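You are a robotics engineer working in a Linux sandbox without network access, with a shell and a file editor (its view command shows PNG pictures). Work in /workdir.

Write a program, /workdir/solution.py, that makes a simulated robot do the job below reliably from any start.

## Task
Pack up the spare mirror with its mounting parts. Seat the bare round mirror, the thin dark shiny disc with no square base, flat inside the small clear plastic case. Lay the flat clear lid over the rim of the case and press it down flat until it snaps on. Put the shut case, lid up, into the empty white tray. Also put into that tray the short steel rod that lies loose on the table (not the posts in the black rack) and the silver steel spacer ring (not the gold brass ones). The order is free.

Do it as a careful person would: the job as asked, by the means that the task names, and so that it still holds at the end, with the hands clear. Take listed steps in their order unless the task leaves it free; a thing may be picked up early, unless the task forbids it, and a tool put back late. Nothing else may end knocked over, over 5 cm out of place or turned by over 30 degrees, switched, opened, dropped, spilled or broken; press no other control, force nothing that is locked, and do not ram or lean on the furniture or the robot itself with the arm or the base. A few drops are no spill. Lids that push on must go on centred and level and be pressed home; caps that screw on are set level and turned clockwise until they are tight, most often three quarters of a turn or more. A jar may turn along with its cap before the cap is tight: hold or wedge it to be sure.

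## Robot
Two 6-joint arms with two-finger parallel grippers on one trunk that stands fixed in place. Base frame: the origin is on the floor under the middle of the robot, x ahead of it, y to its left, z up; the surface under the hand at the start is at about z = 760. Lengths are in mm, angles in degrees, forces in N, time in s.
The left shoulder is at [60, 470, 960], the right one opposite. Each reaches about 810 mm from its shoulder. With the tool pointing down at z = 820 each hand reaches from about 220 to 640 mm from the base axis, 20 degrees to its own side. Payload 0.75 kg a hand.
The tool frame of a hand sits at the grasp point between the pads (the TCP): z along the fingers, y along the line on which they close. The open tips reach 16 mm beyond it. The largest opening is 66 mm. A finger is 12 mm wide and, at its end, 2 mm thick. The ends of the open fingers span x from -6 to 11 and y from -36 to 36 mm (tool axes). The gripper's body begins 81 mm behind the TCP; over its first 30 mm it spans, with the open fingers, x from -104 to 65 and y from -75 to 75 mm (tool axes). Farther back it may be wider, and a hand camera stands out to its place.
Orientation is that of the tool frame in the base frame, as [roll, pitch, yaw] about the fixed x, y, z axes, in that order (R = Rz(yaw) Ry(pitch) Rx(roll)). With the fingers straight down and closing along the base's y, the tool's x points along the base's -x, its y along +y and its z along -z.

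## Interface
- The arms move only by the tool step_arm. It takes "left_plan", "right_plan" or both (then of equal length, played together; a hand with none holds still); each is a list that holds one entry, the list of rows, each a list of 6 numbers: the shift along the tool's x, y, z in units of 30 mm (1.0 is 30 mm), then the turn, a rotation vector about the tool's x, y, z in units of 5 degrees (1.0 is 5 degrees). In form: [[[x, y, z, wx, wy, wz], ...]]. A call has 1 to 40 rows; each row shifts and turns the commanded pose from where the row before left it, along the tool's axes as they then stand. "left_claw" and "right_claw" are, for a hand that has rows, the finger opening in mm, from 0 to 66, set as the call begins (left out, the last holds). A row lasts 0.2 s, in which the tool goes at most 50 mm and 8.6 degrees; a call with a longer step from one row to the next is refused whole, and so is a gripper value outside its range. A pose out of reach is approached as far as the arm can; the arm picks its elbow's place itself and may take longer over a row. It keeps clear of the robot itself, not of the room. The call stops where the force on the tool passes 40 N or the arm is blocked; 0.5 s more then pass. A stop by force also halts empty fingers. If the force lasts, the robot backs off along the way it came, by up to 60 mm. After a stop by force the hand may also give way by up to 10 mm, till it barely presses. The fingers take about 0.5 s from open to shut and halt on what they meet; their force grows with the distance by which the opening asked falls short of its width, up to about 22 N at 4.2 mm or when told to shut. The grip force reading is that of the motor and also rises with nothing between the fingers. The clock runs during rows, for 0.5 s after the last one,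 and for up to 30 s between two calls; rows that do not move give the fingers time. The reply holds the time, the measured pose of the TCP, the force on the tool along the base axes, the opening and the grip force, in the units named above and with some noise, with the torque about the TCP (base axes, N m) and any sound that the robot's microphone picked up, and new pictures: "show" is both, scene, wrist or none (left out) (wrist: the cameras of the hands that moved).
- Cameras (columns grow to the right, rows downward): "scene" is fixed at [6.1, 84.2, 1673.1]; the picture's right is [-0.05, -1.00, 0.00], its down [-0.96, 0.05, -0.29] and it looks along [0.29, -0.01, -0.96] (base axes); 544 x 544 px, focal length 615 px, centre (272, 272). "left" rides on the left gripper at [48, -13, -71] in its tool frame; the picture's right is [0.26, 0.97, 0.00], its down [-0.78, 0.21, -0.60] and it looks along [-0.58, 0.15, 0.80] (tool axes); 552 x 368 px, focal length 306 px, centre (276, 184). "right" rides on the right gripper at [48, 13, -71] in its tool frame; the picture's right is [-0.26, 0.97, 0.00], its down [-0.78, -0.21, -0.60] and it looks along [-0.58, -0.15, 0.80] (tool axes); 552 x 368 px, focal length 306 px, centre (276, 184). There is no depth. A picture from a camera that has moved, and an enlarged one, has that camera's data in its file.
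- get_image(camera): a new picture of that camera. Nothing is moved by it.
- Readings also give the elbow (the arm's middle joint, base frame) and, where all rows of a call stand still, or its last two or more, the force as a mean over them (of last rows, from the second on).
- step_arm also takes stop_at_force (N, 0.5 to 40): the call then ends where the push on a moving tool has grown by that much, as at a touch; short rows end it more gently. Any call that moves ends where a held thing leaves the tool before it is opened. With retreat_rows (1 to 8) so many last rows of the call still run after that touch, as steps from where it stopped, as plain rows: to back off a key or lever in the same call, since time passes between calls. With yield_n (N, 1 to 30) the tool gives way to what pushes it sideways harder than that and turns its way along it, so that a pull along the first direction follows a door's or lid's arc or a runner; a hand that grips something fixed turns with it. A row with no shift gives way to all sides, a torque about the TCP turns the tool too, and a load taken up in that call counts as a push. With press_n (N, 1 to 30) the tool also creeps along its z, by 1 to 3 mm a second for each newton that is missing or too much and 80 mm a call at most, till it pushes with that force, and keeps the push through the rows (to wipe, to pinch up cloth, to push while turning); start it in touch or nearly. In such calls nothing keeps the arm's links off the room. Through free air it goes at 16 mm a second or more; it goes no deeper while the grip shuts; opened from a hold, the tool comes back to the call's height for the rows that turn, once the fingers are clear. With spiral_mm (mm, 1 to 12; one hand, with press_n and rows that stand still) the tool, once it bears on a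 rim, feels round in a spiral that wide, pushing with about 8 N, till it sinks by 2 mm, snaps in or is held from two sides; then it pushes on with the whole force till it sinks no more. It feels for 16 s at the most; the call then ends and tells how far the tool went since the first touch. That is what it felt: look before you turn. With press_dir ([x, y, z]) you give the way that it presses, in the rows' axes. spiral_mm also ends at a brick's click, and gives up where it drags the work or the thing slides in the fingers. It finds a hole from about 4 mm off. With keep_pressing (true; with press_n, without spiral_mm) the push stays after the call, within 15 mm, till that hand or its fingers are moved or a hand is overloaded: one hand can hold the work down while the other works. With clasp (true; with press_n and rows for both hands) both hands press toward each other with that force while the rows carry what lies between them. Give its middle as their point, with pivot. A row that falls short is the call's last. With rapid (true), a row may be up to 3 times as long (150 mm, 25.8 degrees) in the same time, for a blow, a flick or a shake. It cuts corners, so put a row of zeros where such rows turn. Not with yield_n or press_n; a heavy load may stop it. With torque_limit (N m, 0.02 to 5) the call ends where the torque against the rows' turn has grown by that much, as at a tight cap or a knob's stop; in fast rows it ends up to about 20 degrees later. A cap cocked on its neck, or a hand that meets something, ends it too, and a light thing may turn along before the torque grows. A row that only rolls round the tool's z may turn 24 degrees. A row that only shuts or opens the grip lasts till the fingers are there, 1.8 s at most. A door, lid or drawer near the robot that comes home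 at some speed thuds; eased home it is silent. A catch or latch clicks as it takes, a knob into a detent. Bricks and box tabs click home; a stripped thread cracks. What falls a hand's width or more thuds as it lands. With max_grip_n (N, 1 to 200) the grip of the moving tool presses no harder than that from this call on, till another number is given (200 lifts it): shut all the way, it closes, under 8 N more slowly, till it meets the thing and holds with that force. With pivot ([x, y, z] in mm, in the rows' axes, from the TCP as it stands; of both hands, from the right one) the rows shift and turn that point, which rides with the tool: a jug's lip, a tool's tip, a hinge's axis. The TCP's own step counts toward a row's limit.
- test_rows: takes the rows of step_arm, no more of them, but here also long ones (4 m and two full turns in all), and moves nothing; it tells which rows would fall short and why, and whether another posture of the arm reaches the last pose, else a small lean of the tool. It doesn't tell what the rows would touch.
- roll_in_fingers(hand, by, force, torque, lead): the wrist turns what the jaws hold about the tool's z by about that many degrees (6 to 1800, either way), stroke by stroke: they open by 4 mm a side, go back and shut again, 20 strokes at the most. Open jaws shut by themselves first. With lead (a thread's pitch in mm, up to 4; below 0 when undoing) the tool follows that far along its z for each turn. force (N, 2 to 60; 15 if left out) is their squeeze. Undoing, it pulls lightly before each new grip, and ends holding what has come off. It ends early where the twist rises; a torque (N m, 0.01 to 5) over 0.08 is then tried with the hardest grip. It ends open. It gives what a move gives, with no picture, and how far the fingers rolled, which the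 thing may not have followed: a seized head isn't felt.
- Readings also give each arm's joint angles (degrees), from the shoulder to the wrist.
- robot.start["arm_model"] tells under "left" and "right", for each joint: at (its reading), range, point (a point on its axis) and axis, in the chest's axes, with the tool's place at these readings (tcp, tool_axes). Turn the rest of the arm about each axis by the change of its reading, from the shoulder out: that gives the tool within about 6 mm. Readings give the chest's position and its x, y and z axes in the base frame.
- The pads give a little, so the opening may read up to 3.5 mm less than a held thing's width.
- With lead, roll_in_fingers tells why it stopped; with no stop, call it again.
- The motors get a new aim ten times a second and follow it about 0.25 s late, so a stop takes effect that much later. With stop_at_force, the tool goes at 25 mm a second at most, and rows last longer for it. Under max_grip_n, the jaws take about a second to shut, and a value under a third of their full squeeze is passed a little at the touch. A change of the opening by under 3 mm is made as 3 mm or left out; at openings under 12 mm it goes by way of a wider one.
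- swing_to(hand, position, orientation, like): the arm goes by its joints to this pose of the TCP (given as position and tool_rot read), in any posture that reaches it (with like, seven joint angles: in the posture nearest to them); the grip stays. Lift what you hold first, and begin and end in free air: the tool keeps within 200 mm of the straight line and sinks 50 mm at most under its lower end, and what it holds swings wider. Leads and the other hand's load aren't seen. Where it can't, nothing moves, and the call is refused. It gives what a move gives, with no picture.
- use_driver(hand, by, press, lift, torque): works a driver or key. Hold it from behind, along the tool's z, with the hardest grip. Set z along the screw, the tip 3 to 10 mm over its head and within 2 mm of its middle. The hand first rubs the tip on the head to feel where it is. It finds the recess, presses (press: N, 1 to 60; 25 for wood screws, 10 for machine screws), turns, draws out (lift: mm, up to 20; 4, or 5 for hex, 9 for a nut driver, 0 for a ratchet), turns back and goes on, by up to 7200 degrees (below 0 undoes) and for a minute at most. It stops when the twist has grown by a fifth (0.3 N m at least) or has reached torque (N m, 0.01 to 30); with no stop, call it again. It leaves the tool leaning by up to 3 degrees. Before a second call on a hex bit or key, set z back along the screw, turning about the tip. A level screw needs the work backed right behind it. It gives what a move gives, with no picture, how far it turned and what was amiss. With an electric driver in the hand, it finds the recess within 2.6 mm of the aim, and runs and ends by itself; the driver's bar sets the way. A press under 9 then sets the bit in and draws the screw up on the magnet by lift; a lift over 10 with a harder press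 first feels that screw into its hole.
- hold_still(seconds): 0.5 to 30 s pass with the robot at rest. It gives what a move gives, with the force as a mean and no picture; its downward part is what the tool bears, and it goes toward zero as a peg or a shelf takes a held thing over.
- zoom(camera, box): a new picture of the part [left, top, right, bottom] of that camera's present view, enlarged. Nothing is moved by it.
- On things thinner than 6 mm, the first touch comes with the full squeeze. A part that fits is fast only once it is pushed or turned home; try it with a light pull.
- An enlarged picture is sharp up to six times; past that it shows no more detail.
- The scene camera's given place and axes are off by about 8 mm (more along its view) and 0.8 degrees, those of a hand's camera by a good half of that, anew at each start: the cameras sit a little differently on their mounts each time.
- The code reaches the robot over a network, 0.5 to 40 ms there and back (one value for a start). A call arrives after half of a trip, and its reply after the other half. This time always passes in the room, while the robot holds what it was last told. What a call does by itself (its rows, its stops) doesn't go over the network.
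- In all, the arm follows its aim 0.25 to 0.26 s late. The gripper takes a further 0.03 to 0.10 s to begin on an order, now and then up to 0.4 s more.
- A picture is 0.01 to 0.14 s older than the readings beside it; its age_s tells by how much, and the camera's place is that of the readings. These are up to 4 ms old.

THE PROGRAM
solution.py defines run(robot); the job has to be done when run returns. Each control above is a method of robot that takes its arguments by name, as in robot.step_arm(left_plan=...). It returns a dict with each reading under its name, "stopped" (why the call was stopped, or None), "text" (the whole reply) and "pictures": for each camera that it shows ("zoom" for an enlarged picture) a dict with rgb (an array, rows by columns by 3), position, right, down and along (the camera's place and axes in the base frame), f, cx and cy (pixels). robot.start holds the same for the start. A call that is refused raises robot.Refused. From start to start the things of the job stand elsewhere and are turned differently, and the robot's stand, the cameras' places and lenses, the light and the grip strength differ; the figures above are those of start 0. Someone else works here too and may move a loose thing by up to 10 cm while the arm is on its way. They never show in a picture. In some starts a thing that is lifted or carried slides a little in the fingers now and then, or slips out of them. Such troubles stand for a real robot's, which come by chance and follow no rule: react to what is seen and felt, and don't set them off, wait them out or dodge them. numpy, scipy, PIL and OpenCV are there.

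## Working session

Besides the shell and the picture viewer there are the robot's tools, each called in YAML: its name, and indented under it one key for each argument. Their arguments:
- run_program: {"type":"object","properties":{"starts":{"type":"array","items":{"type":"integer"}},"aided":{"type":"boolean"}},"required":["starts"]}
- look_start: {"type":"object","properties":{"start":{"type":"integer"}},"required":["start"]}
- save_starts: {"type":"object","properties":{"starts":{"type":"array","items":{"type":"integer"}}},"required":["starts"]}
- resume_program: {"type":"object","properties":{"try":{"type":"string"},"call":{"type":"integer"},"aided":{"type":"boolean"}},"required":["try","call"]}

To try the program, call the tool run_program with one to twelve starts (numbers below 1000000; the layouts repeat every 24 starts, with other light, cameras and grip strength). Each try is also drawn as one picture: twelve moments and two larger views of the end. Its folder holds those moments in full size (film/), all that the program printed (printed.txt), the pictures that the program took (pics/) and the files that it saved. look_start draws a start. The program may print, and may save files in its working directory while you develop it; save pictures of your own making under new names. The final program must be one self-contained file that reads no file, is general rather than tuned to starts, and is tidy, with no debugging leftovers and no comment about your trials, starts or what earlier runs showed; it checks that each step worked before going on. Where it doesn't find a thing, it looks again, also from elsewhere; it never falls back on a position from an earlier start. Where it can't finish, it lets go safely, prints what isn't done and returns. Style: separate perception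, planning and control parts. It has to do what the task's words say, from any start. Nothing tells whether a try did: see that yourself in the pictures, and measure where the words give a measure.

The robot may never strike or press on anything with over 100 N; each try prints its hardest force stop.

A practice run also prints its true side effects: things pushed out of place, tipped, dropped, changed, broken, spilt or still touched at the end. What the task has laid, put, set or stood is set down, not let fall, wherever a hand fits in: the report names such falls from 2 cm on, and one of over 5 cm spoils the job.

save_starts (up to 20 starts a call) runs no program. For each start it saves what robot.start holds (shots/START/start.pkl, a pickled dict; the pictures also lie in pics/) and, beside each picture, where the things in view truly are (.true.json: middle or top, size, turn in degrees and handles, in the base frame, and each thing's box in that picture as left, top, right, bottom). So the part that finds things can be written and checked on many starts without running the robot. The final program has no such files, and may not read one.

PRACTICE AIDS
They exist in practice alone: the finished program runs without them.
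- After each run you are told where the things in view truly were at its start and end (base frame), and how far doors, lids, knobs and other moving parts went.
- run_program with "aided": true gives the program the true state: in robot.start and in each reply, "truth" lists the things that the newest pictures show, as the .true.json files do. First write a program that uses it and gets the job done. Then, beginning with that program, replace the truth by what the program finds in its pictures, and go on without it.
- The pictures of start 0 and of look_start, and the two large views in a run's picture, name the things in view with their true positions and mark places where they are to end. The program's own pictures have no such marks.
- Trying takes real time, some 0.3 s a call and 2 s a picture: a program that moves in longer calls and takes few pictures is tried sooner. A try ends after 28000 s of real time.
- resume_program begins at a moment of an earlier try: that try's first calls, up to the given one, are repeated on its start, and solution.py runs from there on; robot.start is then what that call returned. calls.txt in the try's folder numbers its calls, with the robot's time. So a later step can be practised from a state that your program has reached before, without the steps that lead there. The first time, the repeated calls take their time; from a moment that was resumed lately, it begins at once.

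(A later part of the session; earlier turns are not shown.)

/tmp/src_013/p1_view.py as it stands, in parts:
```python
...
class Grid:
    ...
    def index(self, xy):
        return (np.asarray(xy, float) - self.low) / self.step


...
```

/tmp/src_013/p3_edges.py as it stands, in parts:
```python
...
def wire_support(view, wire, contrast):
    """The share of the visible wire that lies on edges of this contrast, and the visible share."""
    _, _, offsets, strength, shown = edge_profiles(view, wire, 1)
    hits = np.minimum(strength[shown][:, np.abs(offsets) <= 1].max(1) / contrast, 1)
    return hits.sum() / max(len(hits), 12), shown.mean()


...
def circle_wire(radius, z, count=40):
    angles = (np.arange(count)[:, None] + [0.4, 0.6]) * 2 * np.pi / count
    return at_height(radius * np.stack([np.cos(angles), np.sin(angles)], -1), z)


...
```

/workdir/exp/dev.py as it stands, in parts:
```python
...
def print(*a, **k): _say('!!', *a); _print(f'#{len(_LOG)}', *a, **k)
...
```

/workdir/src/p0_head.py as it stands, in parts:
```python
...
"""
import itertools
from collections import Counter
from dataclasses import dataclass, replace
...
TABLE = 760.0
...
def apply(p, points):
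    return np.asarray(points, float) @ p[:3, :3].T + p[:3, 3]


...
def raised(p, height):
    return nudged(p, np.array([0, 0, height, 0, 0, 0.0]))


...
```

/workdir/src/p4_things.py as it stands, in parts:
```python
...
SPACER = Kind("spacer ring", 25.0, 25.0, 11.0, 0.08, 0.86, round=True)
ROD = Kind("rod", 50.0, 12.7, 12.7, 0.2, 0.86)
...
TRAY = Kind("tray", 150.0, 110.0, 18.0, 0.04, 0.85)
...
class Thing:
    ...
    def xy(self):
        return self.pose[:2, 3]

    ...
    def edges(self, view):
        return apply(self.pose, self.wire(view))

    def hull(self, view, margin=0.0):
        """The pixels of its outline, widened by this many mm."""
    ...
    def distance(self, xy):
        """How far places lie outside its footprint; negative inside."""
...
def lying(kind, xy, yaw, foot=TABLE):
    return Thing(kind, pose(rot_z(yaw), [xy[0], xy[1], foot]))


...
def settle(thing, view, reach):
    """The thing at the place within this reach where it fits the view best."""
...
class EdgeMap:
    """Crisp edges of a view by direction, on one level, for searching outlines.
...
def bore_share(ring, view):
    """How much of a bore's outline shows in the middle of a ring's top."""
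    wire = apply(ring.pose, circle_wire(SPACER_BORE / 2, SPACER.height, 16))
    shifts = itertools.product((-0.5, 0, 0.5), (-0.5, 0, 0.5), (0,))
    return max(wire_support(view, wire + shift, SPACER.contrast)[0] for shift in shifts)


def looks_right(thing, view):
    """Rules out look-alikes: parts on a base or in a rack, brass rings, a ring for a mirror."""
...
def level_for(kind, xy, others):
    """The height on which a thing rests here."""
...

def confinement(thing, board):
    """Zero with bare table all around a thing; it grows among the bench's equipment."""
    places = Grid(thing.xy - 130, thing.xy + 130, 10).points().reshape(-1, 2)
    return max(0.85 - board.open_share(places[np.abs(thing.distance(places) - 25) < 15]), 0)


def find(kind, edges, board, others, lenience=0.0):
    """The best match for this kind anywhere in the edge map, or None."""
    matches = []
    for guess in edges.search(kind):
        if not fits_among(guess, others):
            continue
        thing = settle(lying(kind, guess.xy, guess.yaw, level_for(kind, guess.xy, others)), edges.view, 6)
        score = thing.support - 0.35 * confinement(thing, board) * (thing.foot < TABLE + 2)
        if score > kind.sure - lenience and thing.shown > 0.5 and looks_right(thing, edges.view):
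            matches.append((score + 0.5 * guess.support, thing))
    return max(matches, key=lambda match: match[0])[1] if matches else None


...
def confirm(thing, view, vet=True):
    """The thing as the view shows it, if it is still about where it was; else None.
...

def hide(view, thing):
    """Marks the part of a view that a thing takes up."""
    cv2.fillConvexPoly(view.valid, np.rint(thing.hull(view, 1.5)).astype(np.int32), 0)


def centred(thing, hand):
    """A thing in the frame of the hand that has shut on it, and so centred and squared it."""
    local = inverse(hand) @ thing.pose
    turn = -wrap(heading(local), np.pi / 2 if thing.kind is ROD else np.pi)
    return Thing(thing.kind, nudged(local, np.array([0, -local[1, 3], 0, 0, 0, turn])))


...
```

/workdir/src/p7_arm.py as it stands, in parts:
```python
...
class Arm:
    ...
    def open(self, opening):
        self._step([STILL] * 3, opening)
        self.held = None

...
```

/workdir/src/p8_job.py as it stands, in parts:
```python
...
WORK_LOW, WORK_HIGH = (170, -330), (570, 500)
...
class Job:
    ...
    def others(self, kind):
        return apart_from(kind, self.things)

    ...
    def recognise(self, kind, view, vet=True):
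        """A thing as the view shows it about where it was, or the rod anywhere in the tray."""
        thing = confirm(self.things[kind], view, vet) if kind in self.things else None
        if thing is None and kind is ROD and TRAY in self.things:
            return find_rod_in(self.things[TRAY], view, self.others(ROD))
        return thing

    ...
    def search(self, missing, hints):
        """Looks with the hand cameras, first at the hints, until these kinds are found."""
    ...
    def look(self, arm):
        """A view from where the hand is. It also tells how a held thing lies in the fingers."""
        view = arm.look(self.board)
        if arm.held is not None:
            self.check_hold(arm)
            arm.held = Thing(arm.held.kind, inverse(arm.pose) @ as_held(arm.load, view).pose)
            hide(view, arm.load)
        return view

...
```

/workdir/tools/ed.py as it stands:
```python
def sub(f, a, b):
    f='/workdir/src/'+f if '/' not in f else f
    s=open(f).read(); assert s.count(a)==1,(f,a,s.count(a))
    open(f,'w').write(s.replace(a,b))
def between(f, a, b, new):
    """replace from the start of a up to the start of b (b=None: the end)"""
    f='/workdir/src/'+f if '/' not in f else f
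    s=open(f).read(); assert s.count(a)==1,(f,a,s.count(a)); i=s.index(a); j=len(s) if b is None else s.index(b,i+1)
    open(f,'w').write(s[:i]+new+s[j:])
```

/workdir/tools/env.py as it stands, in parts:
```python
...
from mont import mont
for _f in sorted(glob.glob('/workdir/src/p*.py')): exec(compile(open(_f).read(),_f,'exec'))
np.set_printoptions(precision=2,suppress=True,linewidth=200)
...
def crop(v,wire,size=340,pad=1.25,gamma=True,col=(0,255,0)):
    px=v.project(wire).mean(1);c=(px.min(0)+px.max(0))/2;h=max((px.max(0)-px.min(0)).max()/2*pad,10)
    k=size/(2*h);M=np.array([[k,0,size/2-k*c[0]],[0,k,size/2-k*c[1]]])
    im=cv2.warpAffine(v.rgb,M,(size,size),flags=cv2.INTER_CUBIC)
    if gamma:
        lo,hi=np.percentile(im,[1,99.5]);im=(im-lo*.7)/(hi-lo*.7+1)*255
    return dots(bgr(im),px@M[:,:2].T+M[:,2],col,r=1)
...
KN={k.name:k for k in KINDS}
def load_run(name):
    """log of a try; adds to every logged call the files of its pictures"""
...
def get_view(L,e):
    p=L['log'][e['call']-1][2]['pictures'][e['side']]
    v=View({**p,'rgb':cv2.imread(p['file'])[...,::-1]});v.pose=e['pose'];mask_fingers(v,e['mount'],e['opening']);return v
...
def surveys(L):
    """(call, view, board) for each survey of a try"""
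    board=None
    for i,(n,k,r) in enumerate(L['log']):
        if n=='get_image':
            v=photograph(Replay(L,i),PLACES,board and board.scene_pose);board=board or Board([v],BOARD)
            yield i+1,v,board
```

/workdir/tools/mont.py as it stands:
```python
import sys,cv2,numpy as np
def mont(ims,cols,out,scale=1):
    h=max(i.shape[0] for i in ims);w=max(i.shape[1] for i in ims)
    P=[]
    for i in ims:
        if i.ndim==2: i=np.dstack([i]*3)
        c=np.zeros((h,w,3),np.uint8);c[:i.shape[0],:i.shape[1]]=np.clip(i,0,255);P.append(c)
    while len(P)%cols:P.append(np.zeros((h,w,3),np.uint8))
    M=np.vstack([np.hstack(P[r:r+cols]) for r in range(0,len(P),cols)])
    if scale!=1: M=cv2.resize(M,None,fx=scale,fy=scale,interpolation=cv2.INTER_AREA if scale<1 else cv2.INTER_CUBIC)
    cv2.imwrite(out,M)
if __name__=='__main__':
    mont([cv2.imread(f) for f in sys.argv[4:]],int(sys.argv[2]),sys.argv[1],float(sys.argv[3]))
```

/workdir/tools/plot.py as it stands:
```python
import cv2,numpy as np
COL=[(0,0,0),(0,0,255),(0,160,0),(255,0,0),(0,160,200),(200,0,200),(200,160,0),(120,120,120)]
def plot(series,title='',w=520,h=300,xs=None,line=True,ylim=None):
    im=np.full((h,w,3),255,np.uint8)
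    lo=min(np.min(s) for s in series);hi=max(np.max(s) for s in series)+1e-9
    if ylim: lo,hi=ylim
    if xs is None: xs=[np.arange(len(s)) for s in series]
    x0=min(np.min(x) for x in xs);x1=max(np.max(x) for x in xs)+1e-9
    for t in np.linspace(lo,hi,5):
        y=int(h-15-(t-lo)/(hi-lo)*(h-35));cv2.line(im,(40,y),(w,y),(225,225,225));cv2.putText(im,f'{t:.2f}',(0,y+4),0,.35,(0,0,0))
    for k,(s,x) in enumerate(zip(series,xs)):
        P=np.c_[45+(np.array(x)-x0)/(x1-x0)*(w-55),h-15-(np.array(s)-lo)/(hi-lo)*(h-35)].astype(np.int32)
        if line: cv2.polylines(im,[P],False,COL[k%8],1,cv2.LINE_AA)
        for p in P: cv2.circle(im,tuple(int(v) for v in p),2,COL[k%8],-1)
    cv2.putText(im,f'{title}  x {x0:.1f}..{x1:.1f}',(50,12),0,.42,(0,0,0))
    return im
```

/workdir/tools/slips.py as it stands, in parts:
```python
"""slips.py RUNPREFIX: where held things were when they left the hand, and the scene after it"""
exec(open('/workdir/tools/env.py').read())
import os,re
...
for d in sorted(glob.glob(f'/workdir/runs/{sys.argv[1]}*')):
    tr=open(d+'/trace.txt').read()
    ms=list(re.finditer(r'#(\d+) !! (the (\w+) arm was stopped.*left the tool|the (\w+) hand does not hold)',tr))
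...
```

View /workdir/v/a.png

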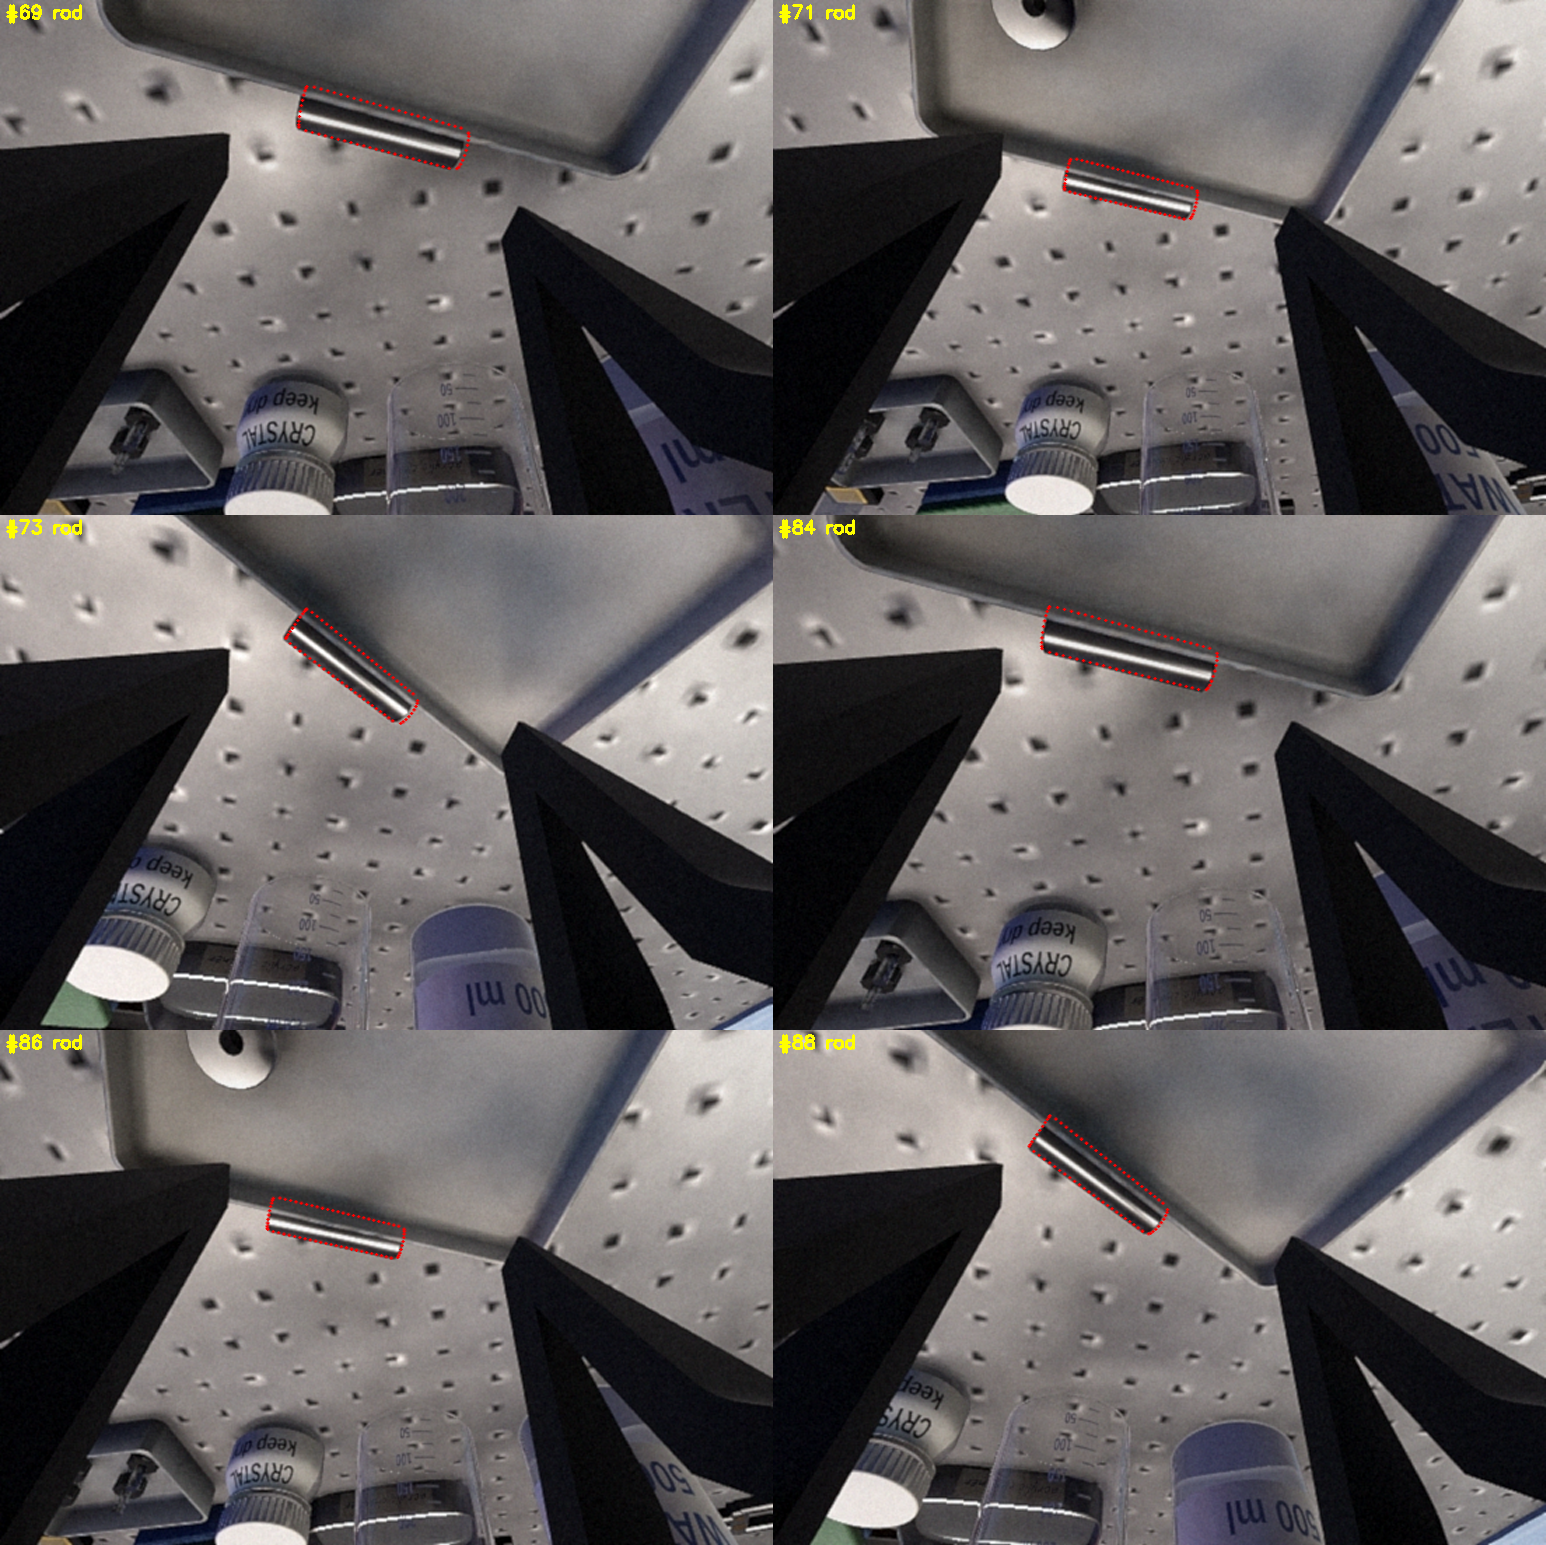

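```bash
cd /workdir; cat > /tmp/e6.py <<'E'
exec(open('/workdir/tools/ed.py').read())
T='p4_things.py';J='p8_job.py'
sub('p0_head.py','import itertools\n','import copy\nimport itertools\n')
s=open('/workdir/src/'+T).read()
i=s.index('def hide(view, thing):'); j=s.index('def centred(')
s=s[:i]+s[j:]
k=s.index('def confinement(')
s=s[:k]+'''def without(view, thing):
    """The view without the part that a thing takes up."""
    view = copy.copy(view)
    view.valid = cv2.fillConvexPoly(view.valid.copy(), np.rint(thing.hull(view, 1.5)).astype(np.int32), 0)
    return view


def past_rim(view, thing, others):
    """The view without what the tray's rim hides, if this is a low thing beside the tray."""
    for other in others:
        if other.kind is TRAY and thing.kind.height < TRAY.height and 0 < other.distance(thing.xy) < 25:
            return without(view, Thing(replace(TRAY, height=0), raised(other.pose, TRAY.height)))
    return view


'''+s[k:]
open('/workdir/src/'+T,'w').write(s)
sub(T,'''        thing = settle(lying(kind, guess.xy, guess.yaw, level_for(kind, guess.xy, others)), edges.view, 6)
''','''        view = past_rim(edges.view, guess, others)
        thing = settle(lying(kind, guess.xy, guess.yaw, level_for(kind, guess.xy, others)), view, 6)
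''')
sub(T,'thing.shown > 0.5 and looks_right(thing, edges.view):','thing.shown > 0.45 and looks_right(thing, view):')
sub(J,'''        thing = confirm(self.things[kind], view, vet) if kind in self.things else None
''','''        thing = self.things.get(kind)
        thing = thing and confirm(thing, past_rim(view, thing, self.others(kind)), vet)
''')
sub(J,'''            hide(view, arm.load)
''','''            view = without(view, arm.load)
''')
E
python3 /tmp/e6.py; cat > /tmp/a3.py <<'E'
exec(open('/workdir/tools/env.py').read())
for s in (24,27,29,32,36,37):
    L=load_run(f'027_start{s}'); tr=open(L['dir']+'/trace.txt').read()
    import re; n=int(re.search(r'#(\d+) !! DROP rod',tr)[1])
    tray=Thing(TRAY,[e for e in L['spots'] if e['kind']=='tray' and e['call']>n][0]['thing'])
    row=f'{s}:'
    for c,v,b in surveys(L):
        if c>n:
            t=find(ROD,EdgeMap(v,WORK_LOW,WORK_HIGH,TABLE+10),b,[tray]); row+=f" scene {t and (t.xy.round(1),round(t.support,2),round(t.shown,2),round(tray.distance(t.xy),1))}"; break
    print(row); row=''
    for e in [e for e in L['views'] if e['call']>n and e.get('kind')=='rod'][:7]:
        w=get_view(L,e); t0=Thing(ROD,e['before']); w2=past_rim(w,t0,[tray]); t=settle(t0,w2,8)
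        row+=f" | {e['call']} {int(e['ok'])}>{int(confirm(t0,w2) is not None)} s{t.support:.2f} v{t.shown:.2f} d{tray.distance(t.xy):.1f}"
    print('  ',row)
L=load_run('027_start37'); ims=[]
for e in L['views']:
    if e['call'] in (63,67):
        w=get_view(L,e); t=settle(lying(SPACER,(527,262.7),0),w,6); ims.append(crop(w,t.edges(w),size=380,pad=3,gamma=False))
        print(t.support,bore_share(t,w),wire_support(w,apply(t.pose,circle_wire(8,11,24)),SPACER.contrast))
mont(ims,4,'/workdir/v/a.png')
E
python3 /tmp/a3.py
```

```text
24: scene (array([346.7, 226.5]), np.float32(0.99), np.float64(1.0), np.float64(7.5))
    | 87 0>1 s1.00 v0.52 d7.5 | 89 0>1 s1.00 v0.47 d7.5 | 91 0>1 s0.99 v0.52 d7.5 | 102 1>1 s0.99 v0.52 d7.4 | 104 0>1 s0.91 v0.51 d7.6 | 107 1>1 s1.00 v0.52 d7.5 | 109 0>1 s0.93 v0.51 d7.6
27: scene (array([383.9, 271.8]), np.float32(1.0), np.float64(0.57), np.float64(6.7))
    | 69 0>1 s0.97 v0.45 d3.1 | 71 0>1 s1.00 v0.43 d3.7 | 73 0>1 s0.95 v0.51 d7.1 | 84 0>1 s1.00 v0.51 d7.1 | 86 0>1 s1.00 v0.42 d3.6 | 88 0>1 s0.99 v0.52 d7.0 | 99 0>1 s0.99 v0.52 d7.2
29: scene None
    | 105 0>1 s0.99 v0.52 d6.9 | 107 0>1 s0.98 v0.47 d6.6 | 109 0>1 s0.99 v0.51 d6.8 | 120 0>1 s1.00 v0.52 d7.0 | 122 0>1 s1.00 v0.39 d2.2 | 124 0>1 s0.98 v0.44 d2.4 | 135 0>1 s1.00 v0.52 d6.9
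32: scene (array([340.3, 168.6]), np.float32(1.0), np.float64(1.0), np.float64(11.0))
    | 118 1>1 s0.95 v0.57 d10.6 | 120 0>1 s0.93 v0.57 d10.8 | 123 1>1 s0.95 v0.59 d10.6 | 125 1>1 s0.94 v0.57 d10.7 | 145 1>0 s0.52 v1.00 d-24.8
36: scene (array([309.7, 284.9]), np.float32(0.99), np.float64(1.0), np.float64(8.2))
    | 88 1>1 s0.99 v0.55 d8.2 | 90 0>1 s0.98 v0.54 d8.3 | 93 1>1 s0.98 v0.55 d8.2 | 95 0>1 s0.98 v0.54 d8.3 | 114 1>0 s0.68 v1.00 d-29.9
37: scene None
    | 181 1>1 s1.00 v0.54 d7.3 | 183 1>1 s0.98 v0.54 d7.4 | 202 1>0 s0.52 v1.00 d-34.5
0.9305152 0.954966 (np.float32(0.9426933), np.float64(1.0))
0.79762423 0.99344206 (np.float32(0.6604393), np.float64(1.0))
```

View /workdir/v/a.png

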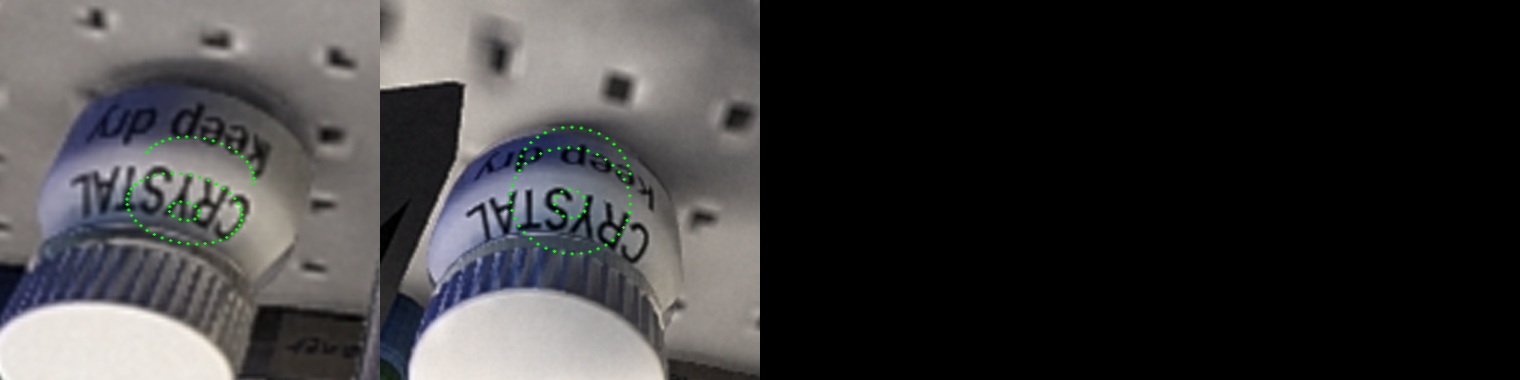

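```bash
cd /workdir; cat > /tmp/a4.py <<'E'
exec(open('/workdir/tools/env.py').read())
import os
res={}
def plain(t,w,r,c): return wire_support(w,apply(t.pose,circle_wire(r,t.kind.height,24)),c)[0]
for d in sorted(glob.glob('/workdir/runs/025*')+glob.glob('/workdir/runs/020*')):
    L=load_run(os.path.basename(d))
    for e in L['views']:
        if e.get('ok') and e['kind'] in('spacer ring','mirror') and not e.get('load'):
            t=Thing(KN[e['kind']],e['thing']); w=get_view(L,e)
            res.setdefault((e['kind'],'hand'),[]).append([plain(t,w,8,.08),plain(t,w,8,.2)])
    c,v,b=next(surveys(L))
    for e in L['spots'][:6]:
        if e['ok'] and e['kind'] in('spacer ring','mirror'):
            t=Thing(KN[e['kind']],e['thing']); res.setdefault((e['kind'],'scene'),[]).append([plain(t,v,8,.08),plain(t,v,8,.2)])
for k,a in res.items(): a=np.array(a); print(k,len(a),np.median(a,0),np.sort(a,0)[-4:].T)
L=load_run('027_start37')
for e in L['views']:
    if e['call'] in (63,67):
        w=get_view(L,e); t=settle(lying(SPACER,(527,262.7),0),w,6); print(plain(t,w,8,.08),plain(t,w,8,.2))
E
python3 /tmp/a4.py
```

```text
('mirror', 'hand') 74 [0.17 0.08] [[0.46 0.48 0.54 0.58]
 [0.22 0.23 0.24 0.46]]
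('spacer ring', 'hand') 73 [0.14 0.06] [[0.28 0.28 0.32 0.38]
 [0.11 0.12 0.13 0.16]]
('spacer ring', 'scene') 22 [0.03 0.01] [[0.04 0.04 0.07 0.09]
 [0.02 0.02 0.03 0.04]]
('mirror', 'scene') 20 [0.1  0.04] [[0.18 0.2  0.21 0.22]
 [0.07 0.08 0.09 0.09]]
0.9426933 0.76220775
0.6604393 0.54083776
```

```bash
cd /workdir && ls && cat tools/build.sh && wc -l src/*.py && cat src/p4_things.py
```

```text
__pycache__
exp
pics
runs
shots
solution.py
src
start0
tools
v
#!/bin/bash
# build.sh extra.py...: solution.py = src + extras
cd /workdir; cat src/p*.py "$@" > solution.py; python3 -m py_compile solution.py && wc -l solution.py
   80 src/p0_head.py
  132 src/p1_view.py
  141 src/p2_board.py
  105 src/p3_edges.py
  414 src/p4_things.py
  186 src/p5_hand.py
  275 src/p6_plan.py
  189 src/p7_arm.py
  426 src/p8_job.py
 1948 total


# --------------------------------------------------------------------------------------
# Perception: the things of the job
# --------------------------------------------------------------------------------------

@dataclass(frozen=True)
class Kind:
    """Shape of a thing. Its frame has the origin under its middle and x along its length."""
    name: str
    length: float
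    width: float
    height: float
    contrast: float  # how strong its edges are at least
    sure: float  # the share of them that must show, for it to be taken as found
    round: bool = False


MIRROR = Kind("mirror", 25.4, 25.4, 6.0, 0.06, 0.8, round=True)
SPACER = Kind("spacer ring", 25.0, 25.0, 11.0, 0.08, 0.86, round=True)
ROD = Kind("rod", 50.0, 12.7, 12.7, 0.2, 0.86)
LID = Kind("lid", 72.0, 52.0, 6.5, 0.035, 0.9)
CASE = Kind("case", 70.0, 50.0, 22.0, 0.05, 0.88)
TRAY = Kind("tray", 150.0, 110.0, 18.0, 0.04, 0.85)
KINDS = (TRAY, CASE, LID, ROD, SPACER, MIRROR)
FLOOR = {TRAY: 3.8, CASE: 4.0}  # height of a container's floor
SPACER_BORE = 6.6
RIB_HEIGHT, RIB_PLACE = 4.0, 29.75  # the lid's plate stands on two ribs, which go into the case
WALL = {CASE: 3.0, TRAY: 2.0}
TAPER = {CASE: 0.3, TRAY: 3.0}  # how far the foot stands back from the rim


def wire_of(kind, eye):
    """The edges of a thing as an eye sees them, both in the thing's frame."""
    if kind.round:
        top = circle_wire(kind.width / 2, kind.height - 0.4)
        foot = (top * (1, 1, 0) + (0, 0, 0.4))[faces(top, eye)]
        parts = [top, foot]
        if kind is SPACER:
            parts.append(circle_wire(SPACER_BORE / 2, kind.height, 12))
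    elif kind is ROD:
        radius, half = kind.width / 2, kind.length / 2
        axis = strokes([[1 - half, 0, radius], [half - 1, 0, radius]], 2.0)
        parts = [axis + side * radius * sideways(axis, eye) for side in (-1, 1)]
        for side in (-1, 1):
            end = circle_wire(radius - 0.3, 0, 24)[..., [2, 0, 1]] + (side * half, 0, radius)
            outward = np.abs(sideways(end, eye)[:, 0, 0]) > 0.6
            lit = ((end[:, 0] - (side * half, 0, radius)) * (eye - end[:, 0])).sum(1) > 0
            parts.append(end[outward & (lit != (side * eye[0] > half))])
    elif kind is LID:
        top = box_wire(kind.length, kind.width, kind.height - 0.2, 2)
        parts = [top - faces(top, eye)[:, None, None] * (0, 0, kind.height - 0.2 - RIB_HEIGHT)]
        for middle, side in itertools.product((-RIB_PLACE, RIB_PLACE), (-1, 1)):
            x = middle + 1.1 * side
            z = 0.4 if side * (eye[0] - x) > 0 else RIB_HEIGHT
            parts.append(strokes([[x, -14, z], [x, 14, z]], 3.0))
    else:
        wall, corner = WALL[kind], 0.07 * kind.length
        rim = box_wire(kind.length - wall, kind.width - wall, kind.height - 0.7, corner,
                       kind.length / 35)
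        foot = box_wire(kind.length - wall, kind.width - wall, 1.0, corner, kind.length / 35)
        foot = foot + (wall / 2 - TAPER[kind]) * sideways(foot, np.array([0, 0, 1e6]))
        across = 1.1 * sideways(rim, eye)
        near = faces(foot, eye)
        parts = [foot[near], (rim + across)[near == (kind is TRAY)], rim - across]
    return np.concatenate(parts)


def top_outline(kind):
    """The level outline by which a thing is searched for."""
    if kind.round:
        return circle_wire(kind.width / 2, kind.height, 36)
    if kind is ROD:
        return box_wire(kind.length, kind.width, kind.height / 2, 2, 3.0)
    inset = WALL.get(kind, 0)
    return box_wire(kind.length - inset, kind.width - inset, kind.height - inset / 2,
                    0.05 * kind.length, kind.length / 14)


@dataclass(frozen=True, eq=False)
class Thing:
    kind: Kind
    pose: np.ndarray
    support: float = 1.0  # share of its visible edges that were seen
    shown: float = 1.0  # share of its edges that were in view

    @property
    def xy(self):
        return self.pose[:2, 3]

    @property
    def foot(self):
        return self.pose[2, 3]

    @property
    def yaw(self):
        return heading(self.pose)

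    def wire(self, view):
        return wire_of(self.kind, apply(inverse(self.pose), view.eye))

    def edges(self, view):
        return apply(self.pose, self.wire(view))

    def hull(self, view, margin=0.0):
        """The pixels of its outline, widened by this many mm."""
        kind = self.kind
        if kind.round:
            ring = circle_wire(kind.width / 2 + margin, 0, 24).mean(1)
        else:
            ring = box_wire(kind.length + 2 * margin, kind.width + 2 * margin, 0, 0.5).mean(1)
        pixels = view.project(apply(self.pose, np.vstack([ring, ring + (0, 0, kind.height)])))
        return cv2.convexHull(pixels.astype(np.float32))[:, 0]

    def distance(self, xy):
        """How far places lie outside its footprint; negative inside."""
        local = np.abs((np.asarray(xy) - self.xy) @ rot_z(self.yaw)[:2, :2])
        if self.kind.round:
            return np.linalg.norm(local, axis=-1) - self.kind.width / 2
        over = local - (self.kind.length / 2, self.kind.width / 2)
        return np.linalg.norm(np.maximum(over, 0), axis=-1) + np.minimum(over.max(-1), 0)


def lying(kind, xy, yaw, foot=TABLE):
    return Thing(kind, pose(rot_z(yaw), [xy[0], xy[1], foot]))


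def footprint(kind, step=4.0):
    """Points all over the underside of a thing, in its frame."""
    xs, ys = (np.linspace(-size / 2, size / 2, int(size / step) + 2) for size in (kind.length, kind.width))
    points = at_height(np.stack(np.meshgrid(xs, ys), -1).reshape(-1, 2), 0)
    if kind.round:
        points /= np.maximum(np.linalg.norm(points, axis=1, keepdims=True) / (kind.width / 2), 1)
    return points


FLAT = (2.0, 2.0, 0.05, 1e-4, 1e-4, 3 * DEG)  # doubt of a thing that lies on a known level
HELD = (2.0, 0.3, 0.4, 0.3 * DEG, 0.7 * DEG, 0.5 * DEG)  # and of one between the fingers


def refine(thing, view, doubt=FLAT, slacks=(2.5, 1.0)):
    """The thing, moved onto its edges in the view. `doubt` is along and about its own axes."""
    doubt = np.array(doubt)
    if thing.kind.round:
        doubt[5] = 1e-4
    for slack in slacks:
        wire, start = thing.wire(view), thing.pose

        def placed(values):
            return start @ pose(rot(values[3:]), values[:3])

        end = placed(fit_wire(view, lambda values: apply(placed(values), wire), doubt, slack))
        thing = Thing(thing.kind, end, *wire_support(view, apply(end, wire), thing.kind.contrast))
    return thing


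def settle(thing, view, reach):
    """The thing at the place within this reach where it fits the view best."""
    wire = thing.wire(view)

    def placed(values):
        return thing.pose @ pose(rot_z(values[2]), (values[0], values[1], 0))

    turn = 0 if thing.kind.round else reach / thing.kind.length
    values = scan_wire(view, lambda values: apply(placed(values), wire), np.array([reach, reach, turn]),
                       2 * thing.kind.contrast)
    return refine(Thing(thing.kind, placed(values)), view, slacks=(1.2, 0.8))


def as_held(load, view):
    """A held thing as the view shows it; it has slid in the fingers if that fits clearly better."""
    firm, wire = refine(load, view, HELD), load.wire(view)
    play = min(load.kind.height / 2, 8)

    def placed(values):
        return load.pose @ pose(rot([0, values[2], 0]), (values[0], 0, values[1] - 0.8 * play))

    values = scan_wire(view, lambda values: apply(placed(values), wire), np.array([6, play, 8 * DEG]),
                       2 * load.kind.contrast)
    slid = refine(Thing(load.kind, placed(values)), view, HELD, slacks=(1.2, 0.8))
    if slid.support > max(firm.support + 0.15, 0.8):
        return slid
    return firm if load.kind is LID else load


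class EdgeMap:
    """Crisp edges of a view by direction, on one level, for searching outlines.

    The table's texture is soft, so crisp edges stand out even where a clear part is faint.
    """
    DIRECTIONS = 18

    def __init__(self, view, low, high, level):
        self.view, self.level, self.grid = view, level, Grid(low, high, 1.0)
        rows, cols = self.grid.shape
        fine_grid = Grid(self.grid.low - 0.25, self.grid.low - 0.3 + (rows, cols), 0.5)
        image, valid = view.flatten(fine_grid, level)
        tone = np.log(image + 25)
        slopes = [[cv2.Sobel(blur(tone, sigma), cv2.CV_32F, dx, 1 - dx, ksize=1) / 2
                   for dx in (0, 1)] for sigma in (0.6, 2.0)]
        strengths = []
        for angle in np.arange(self.DIRECTIONS) * np.pi / self.DIRECTIONS:
            c, s = float(np.cos(angle)), float(np.sin(angle))
            line = np.zeros((9, 9), np.float32)
            for t in range(-4, 5):
                line[4 + round(-s * t), 4 + round(c * t)] += 1 / 9
            fine, coarse = (cv2.filter2D(cv2.addWeighted(a, c, b, s, 0), -1, line) for a, b in slopes)
            ones = np.ones((1, 3), np.float32)
            crisp = (np.sqrt(cv2.transform(fine * fine, ones))
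                     - 1.3 * np.sqrt(cv2.transform(coarse * coarse, ones)))
            strengths.append(np.maximum(crisp, 0) * valid)
        floor = 0.008 + 1.5 * blur(np.mean(strengths, 0), 5)
        self.edges = []
        for strength in strengths:
            share = cv2.dilate(strength ** 2 / (strength ** 2 + floor ** 2), np.ones((3, 3)))
            self.edges.append(cv2.resize(share, (cols, rows), interpolation=cv2.INTER_AREA))
        self.valid = cv2.resize(np.float32(valid), (cols, rows), interpolation=cv2.INTER_AREA)

    def search(self, kind, count=12):
        """The best few places for the outline of this kind."""
        outline, eye = top_outline(kind), self.view.eye
        scale = (eye[2] - self.level) / (eye[2] - TABLE - outline[0, 0, 2])
        yaws = [0.0] if kind.round else np.arange(0, np.pi, 3.0 / kind.length)
        pad = int(kind.length * scale)
        rows, cols = self.grid.shape
        layers = [np.pad(edge + 0.35 * (1 - self.valid), pad, constant_values=0.2)
                  for edge in self.edges]
        best, best_yaw = np.zeros((rows, cols), np.float32), np.zeros((rows, cols), np.float32)
        for yaw in yaws:
            turned = scale * outline[..., :2] @ rot_z(yaw)[:2, :2].T
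            normals = np.angle((turned[:, 1] - turned[:, 0]) @ [1, 1j]) + np.pi / 2
            total = np.zeros((rows, cols), np.float32)
            for (i, j), k in zip(np.rint(turned.mean(1)).astype(int) + pad,
                                 np.rint(normals * self.DIRECTIONS / np.pi).astype(int)):
                total += layers[k % self.DIRECTIONS][i:i + rows, j:j + cols]
            best_yaw[total > best] = yaw
            best = np.maximum(best, total)
        found = []
        for _ in range(count):
            i, j = np.unravel_index(best.argmax(), best.shape)
            xy = eye[:2] + (self.grid.place((i, j)) - eye[:2]) / scale
            found.append(replace(lying(kind, xy, best_yaw[i, j]), support=best[i, j] / len(outline)))
            cv2.circle(best, (int(j), int(i)), 7, 0, -1)
        return found


def colours_at(view, pixels):
    pixels = np.reshape(pixels, (-1, 2))
    pixels = np.rint(pixels[view.shows(pixels)]).astype(int)
    return view.rgb[pixels[:, 1], pixels[:, 0]]


def colours_around(thing, view, margins):
    rings = [thing.hull(view, margin) for margin in margins]
    rings = [at_height(np.vstack([ring, ring[:1]]), 0) for ring in rings]
    return colours_at(view, np.vstack([strokes(ring, 2.0)[:, 0, :2] for ring in rings]))


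def bore_share(ring, view):
    """How much of a bore's outline shows in the middle of a ring's top."""
    wire = apply(ring.pose, circle_wire(SPACER_BORE / 2, SPACER.height, 16))
    shifts = itertools.product((-0.5, 0, 0.5), (-0.5, 0, 0.5), (0,))
    return max(wire_support(view, wire + shift, SPACER.contrast)[0] for shift in shifts)


def looks_right(thing, view):
    """Rules out look-alikes: parts on a base or in a rack, brass rings, a ring for a mirror."""
    if thing.kind in (TRAY, CASE, LID):
        return True
    close, wide = colours_around(thing, view, (2.5, 4, 6, 9, 12)), colours_around(thing, view, (15, 25, 35))
    own = colours_at(view, view.project(apply(thing.pose, footprint(thing.kind) * 0.8
                                              + (0, 0, thing.kind.height))))
    if min(len(close), len(wide), len(own)) < 10:
        return False
    table = np.percentile(wide, 70, axis=0) + 10

    def golden(colours):
        relative = (colours + 10) / table
        return relative[:, 2] < 0.68 * relative[:, :2].mean(1)

    if np.mean(golden(close) | (close.mean(1) < 0.4 * table.mean())) > 0.33:
        return False
    if thing.kind is ROD:
        return golden(own).mean() < 0.5
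    if thing.kind is SPACER:
        return golden(own).mean() < 0.5 and bore_share(thing, view) > 0.62
    return bore_share(refine(Thing(SPACER, thing.pose), view), view) < 0.62


def level_for(kind, xy, others):
    """The height on which a thing rests here."""
    level = TABLE
    for other in others:
        if other.distance(xy) < -4 and other.kind in (TRAY, CASE, LID):
            sinks = other.kind in FLOOR and other.kind.width > kind.width
            if sinks or (other.kind, kind) == (CASE, LID) or kind.width < other.kind.width / 2:
                level = max(level, other.foot + (FLOOR[other.kind] if sinks else other.kind.height))
    return level


def fits_among(thing, others):
    """False if the thing would take up the place of another."""
    for other in others:
        if other.kind in (TRAY, CASE, LID) and other.kind.width > thing.kind.width + 5:
            continue
        if other.distance(thing.xy) < 0.3 * thing.kind.width and thing.kind.width < other.kind.width + 5:
            return False
    return True


def without(view, thing):
    """The view without the part that a thing takes up."""
    view = copy.copy(view)
    view.valid = cv2.fillConvexPoly(view.valid.copy(), np.rint(thing.hull(view, 1.5)).astype(np.int32), 0)
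    return view


def past_rim(view, thing, others):
    """The view without what the tray's rim hides, if this is a low thing beside the tray."""
    for other in others:
        if other.kind is TRAY and thing.kind.height < TRAY.height and 0 < other.distance(thing.xy) < 25:
            return without(view, Thing(replace(TRAY, height=0), raised(other.pose, TRAY.height)))
    return view


def confinement(thing, board):
    """Zero with bare table all around a thing; it grows among the bench's equipment."""
    places = Grid(thing.xy - 130, thing.xy + 130, 10).points().reshape(-1, 2)
    return max(0.85 - board.open_share(places[np.abs(thing.distance(places) - 25) < 15]), 0)


def find(kind, edges, board, others, lenience=0.0):
    """The best match for this kind anywhere in the edge map, or None."""
    matches = []
    for guess in edges.search(kind):
        if not fits_among(guess, others):
            continue
        view = past_rim(edges.view, guess, others)
        thing = settle(lying(kind, guess.xy, guess.yaw, level_for(kind, guess.xy, others)), view, 6)
        score = thing.support - 0.35 * confinement(thing, board) * (thing.foot < TABLE + 2)
        if score > kind.sure - lenience and thing.shown > 0.45 and looks_right(thing, view):
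            matches.append((score + 0.5 * guess.support, thing))
    return max(matches, key=lambda match: match[0])[1] if matches else None


def find_rod_in(tray, view, others):
    """The rod in the tray, or None. Its outline fades into the floor, but its gloss stands out."""
    floor, grid = tray.foot + FLOOR[TRAY], Grid(tray.xy - 95, tray.xy + 95, 1.0)
    level, places = floor + 0.7 * ROD.height, grid.points()
    image, valid = view.flatten(grid, level)
    at_rim = view.on_plane(view.project(at_height(places, level)), tray.foot + TRAY.height)
    free = np.uint8(valid & (tray.distance(at_rim) < -WALL[TRAY]) & (tray.distance(places) < -4))
    for other in others:
        if other is not tray and tray.distance(other.xy) < 0:
            outline = grid.index(view.on_plane(other.hull(view, 1.5), level))
            cv2.fillConvexPoly(free, np.rint(outline[:, ::-1]).astype(np.int32), 0)
    contrast = cv2.morphologyEx(np.log(image.mean(2) + 25), cv2.MORPH_GRADIENT, disc(2))
    blobs, count = ndimage.label((contrast > 0.45) & (cv2.erode(free, disc(2)) > 0))
    for label in range(1, count + 1):
        points = places[blobs == label]
        if len(points) > 150:
            variances, axes = np.linalg.eigh(np.cov(points.T))
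            width, length = np.sqrt(12 * variances)
            if 7 < width < 24 and abs(length - ROD.length) < 18:
                return lying(ROD, points.mean(0), np.arctan2(axes[1, 1], axes[0, 1]), floor)
    return None


def confirm(thing, view, vet=True):
    """The thing as the view shows it, if it is still about where it was; else None.

    To vet it for a look-alike, the view has to show its surroundings as well.
    """
    same = settle(thing, view, 8)
    if same.shown < 0.12:
        return None
    if thing.kind is SPACER and thing.foot > TABLE + 2:  # its side fades into a plain floor
        return same if same.support > 0.55 else None
    if same.support > thing.kind.sure - 0.1 and (not vet or looks_right(same, view)):
        return same
    return None


def is_gone(thing, view):
    """True if the view shows enough of a thing's place to tell that it is not there."""
    same = settle(thing, view, 4)
    return same.shown > 0.3 and same.support < 0.6


def is_just_there(thing, view):
    """True if the view shows a thing within a millimetre of its place."""
    edges, shifts = thing.edges(view), itertools.product((-0.7, 0, 0.7), (-0.7, 0, 0.7), (0,))
    return max(wire_support(view, edges + shift, thing.kind.contrast)[0] for shift in shifts) > 0.75


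def centred(thing, hand):
    """A thing in the frame of the hand that has shut on it, and so centred and squared it."""
    local = inverse(hand) @ thing.pose
    turn = -wrap(heading(local), np.pi / 2 if thing.kind is ROD else np.pi)
    return Thing(thing.kind, nudged(local, np.array([0, -local[1, 3], 0, 0, 0, turn])))


def find_clutter(board, things, grid):
    """Holes of the table that something other than these things hides."""
    nodes = np.array(list(board.holes))
    low = nodes.min(0) - 3
    hidden = np.ones(nodes.max(0) - low + 4, bool)
    hidden[tuple((nodes - low).T)] = False
    places = board.origin + (np.moveaxis(np.indices(hidden.shape), 0, -1) + low) @ board.axes.T
    inside = np.all((grid.index(places) > 12) & (grid.index(places) < np.subtract(grid.shape, 12)), -1)
    hidden &= inside & (places[..., 0] > board.front + HOLE_PITCH)
    for thing in things:
        hidden &= thing.distance(places) > 10 + 0.6 * thing.kind.height
    return places[hidden & (ndimage.uniform_filter(hidden * 9.0, 3) > 2.5)]
```

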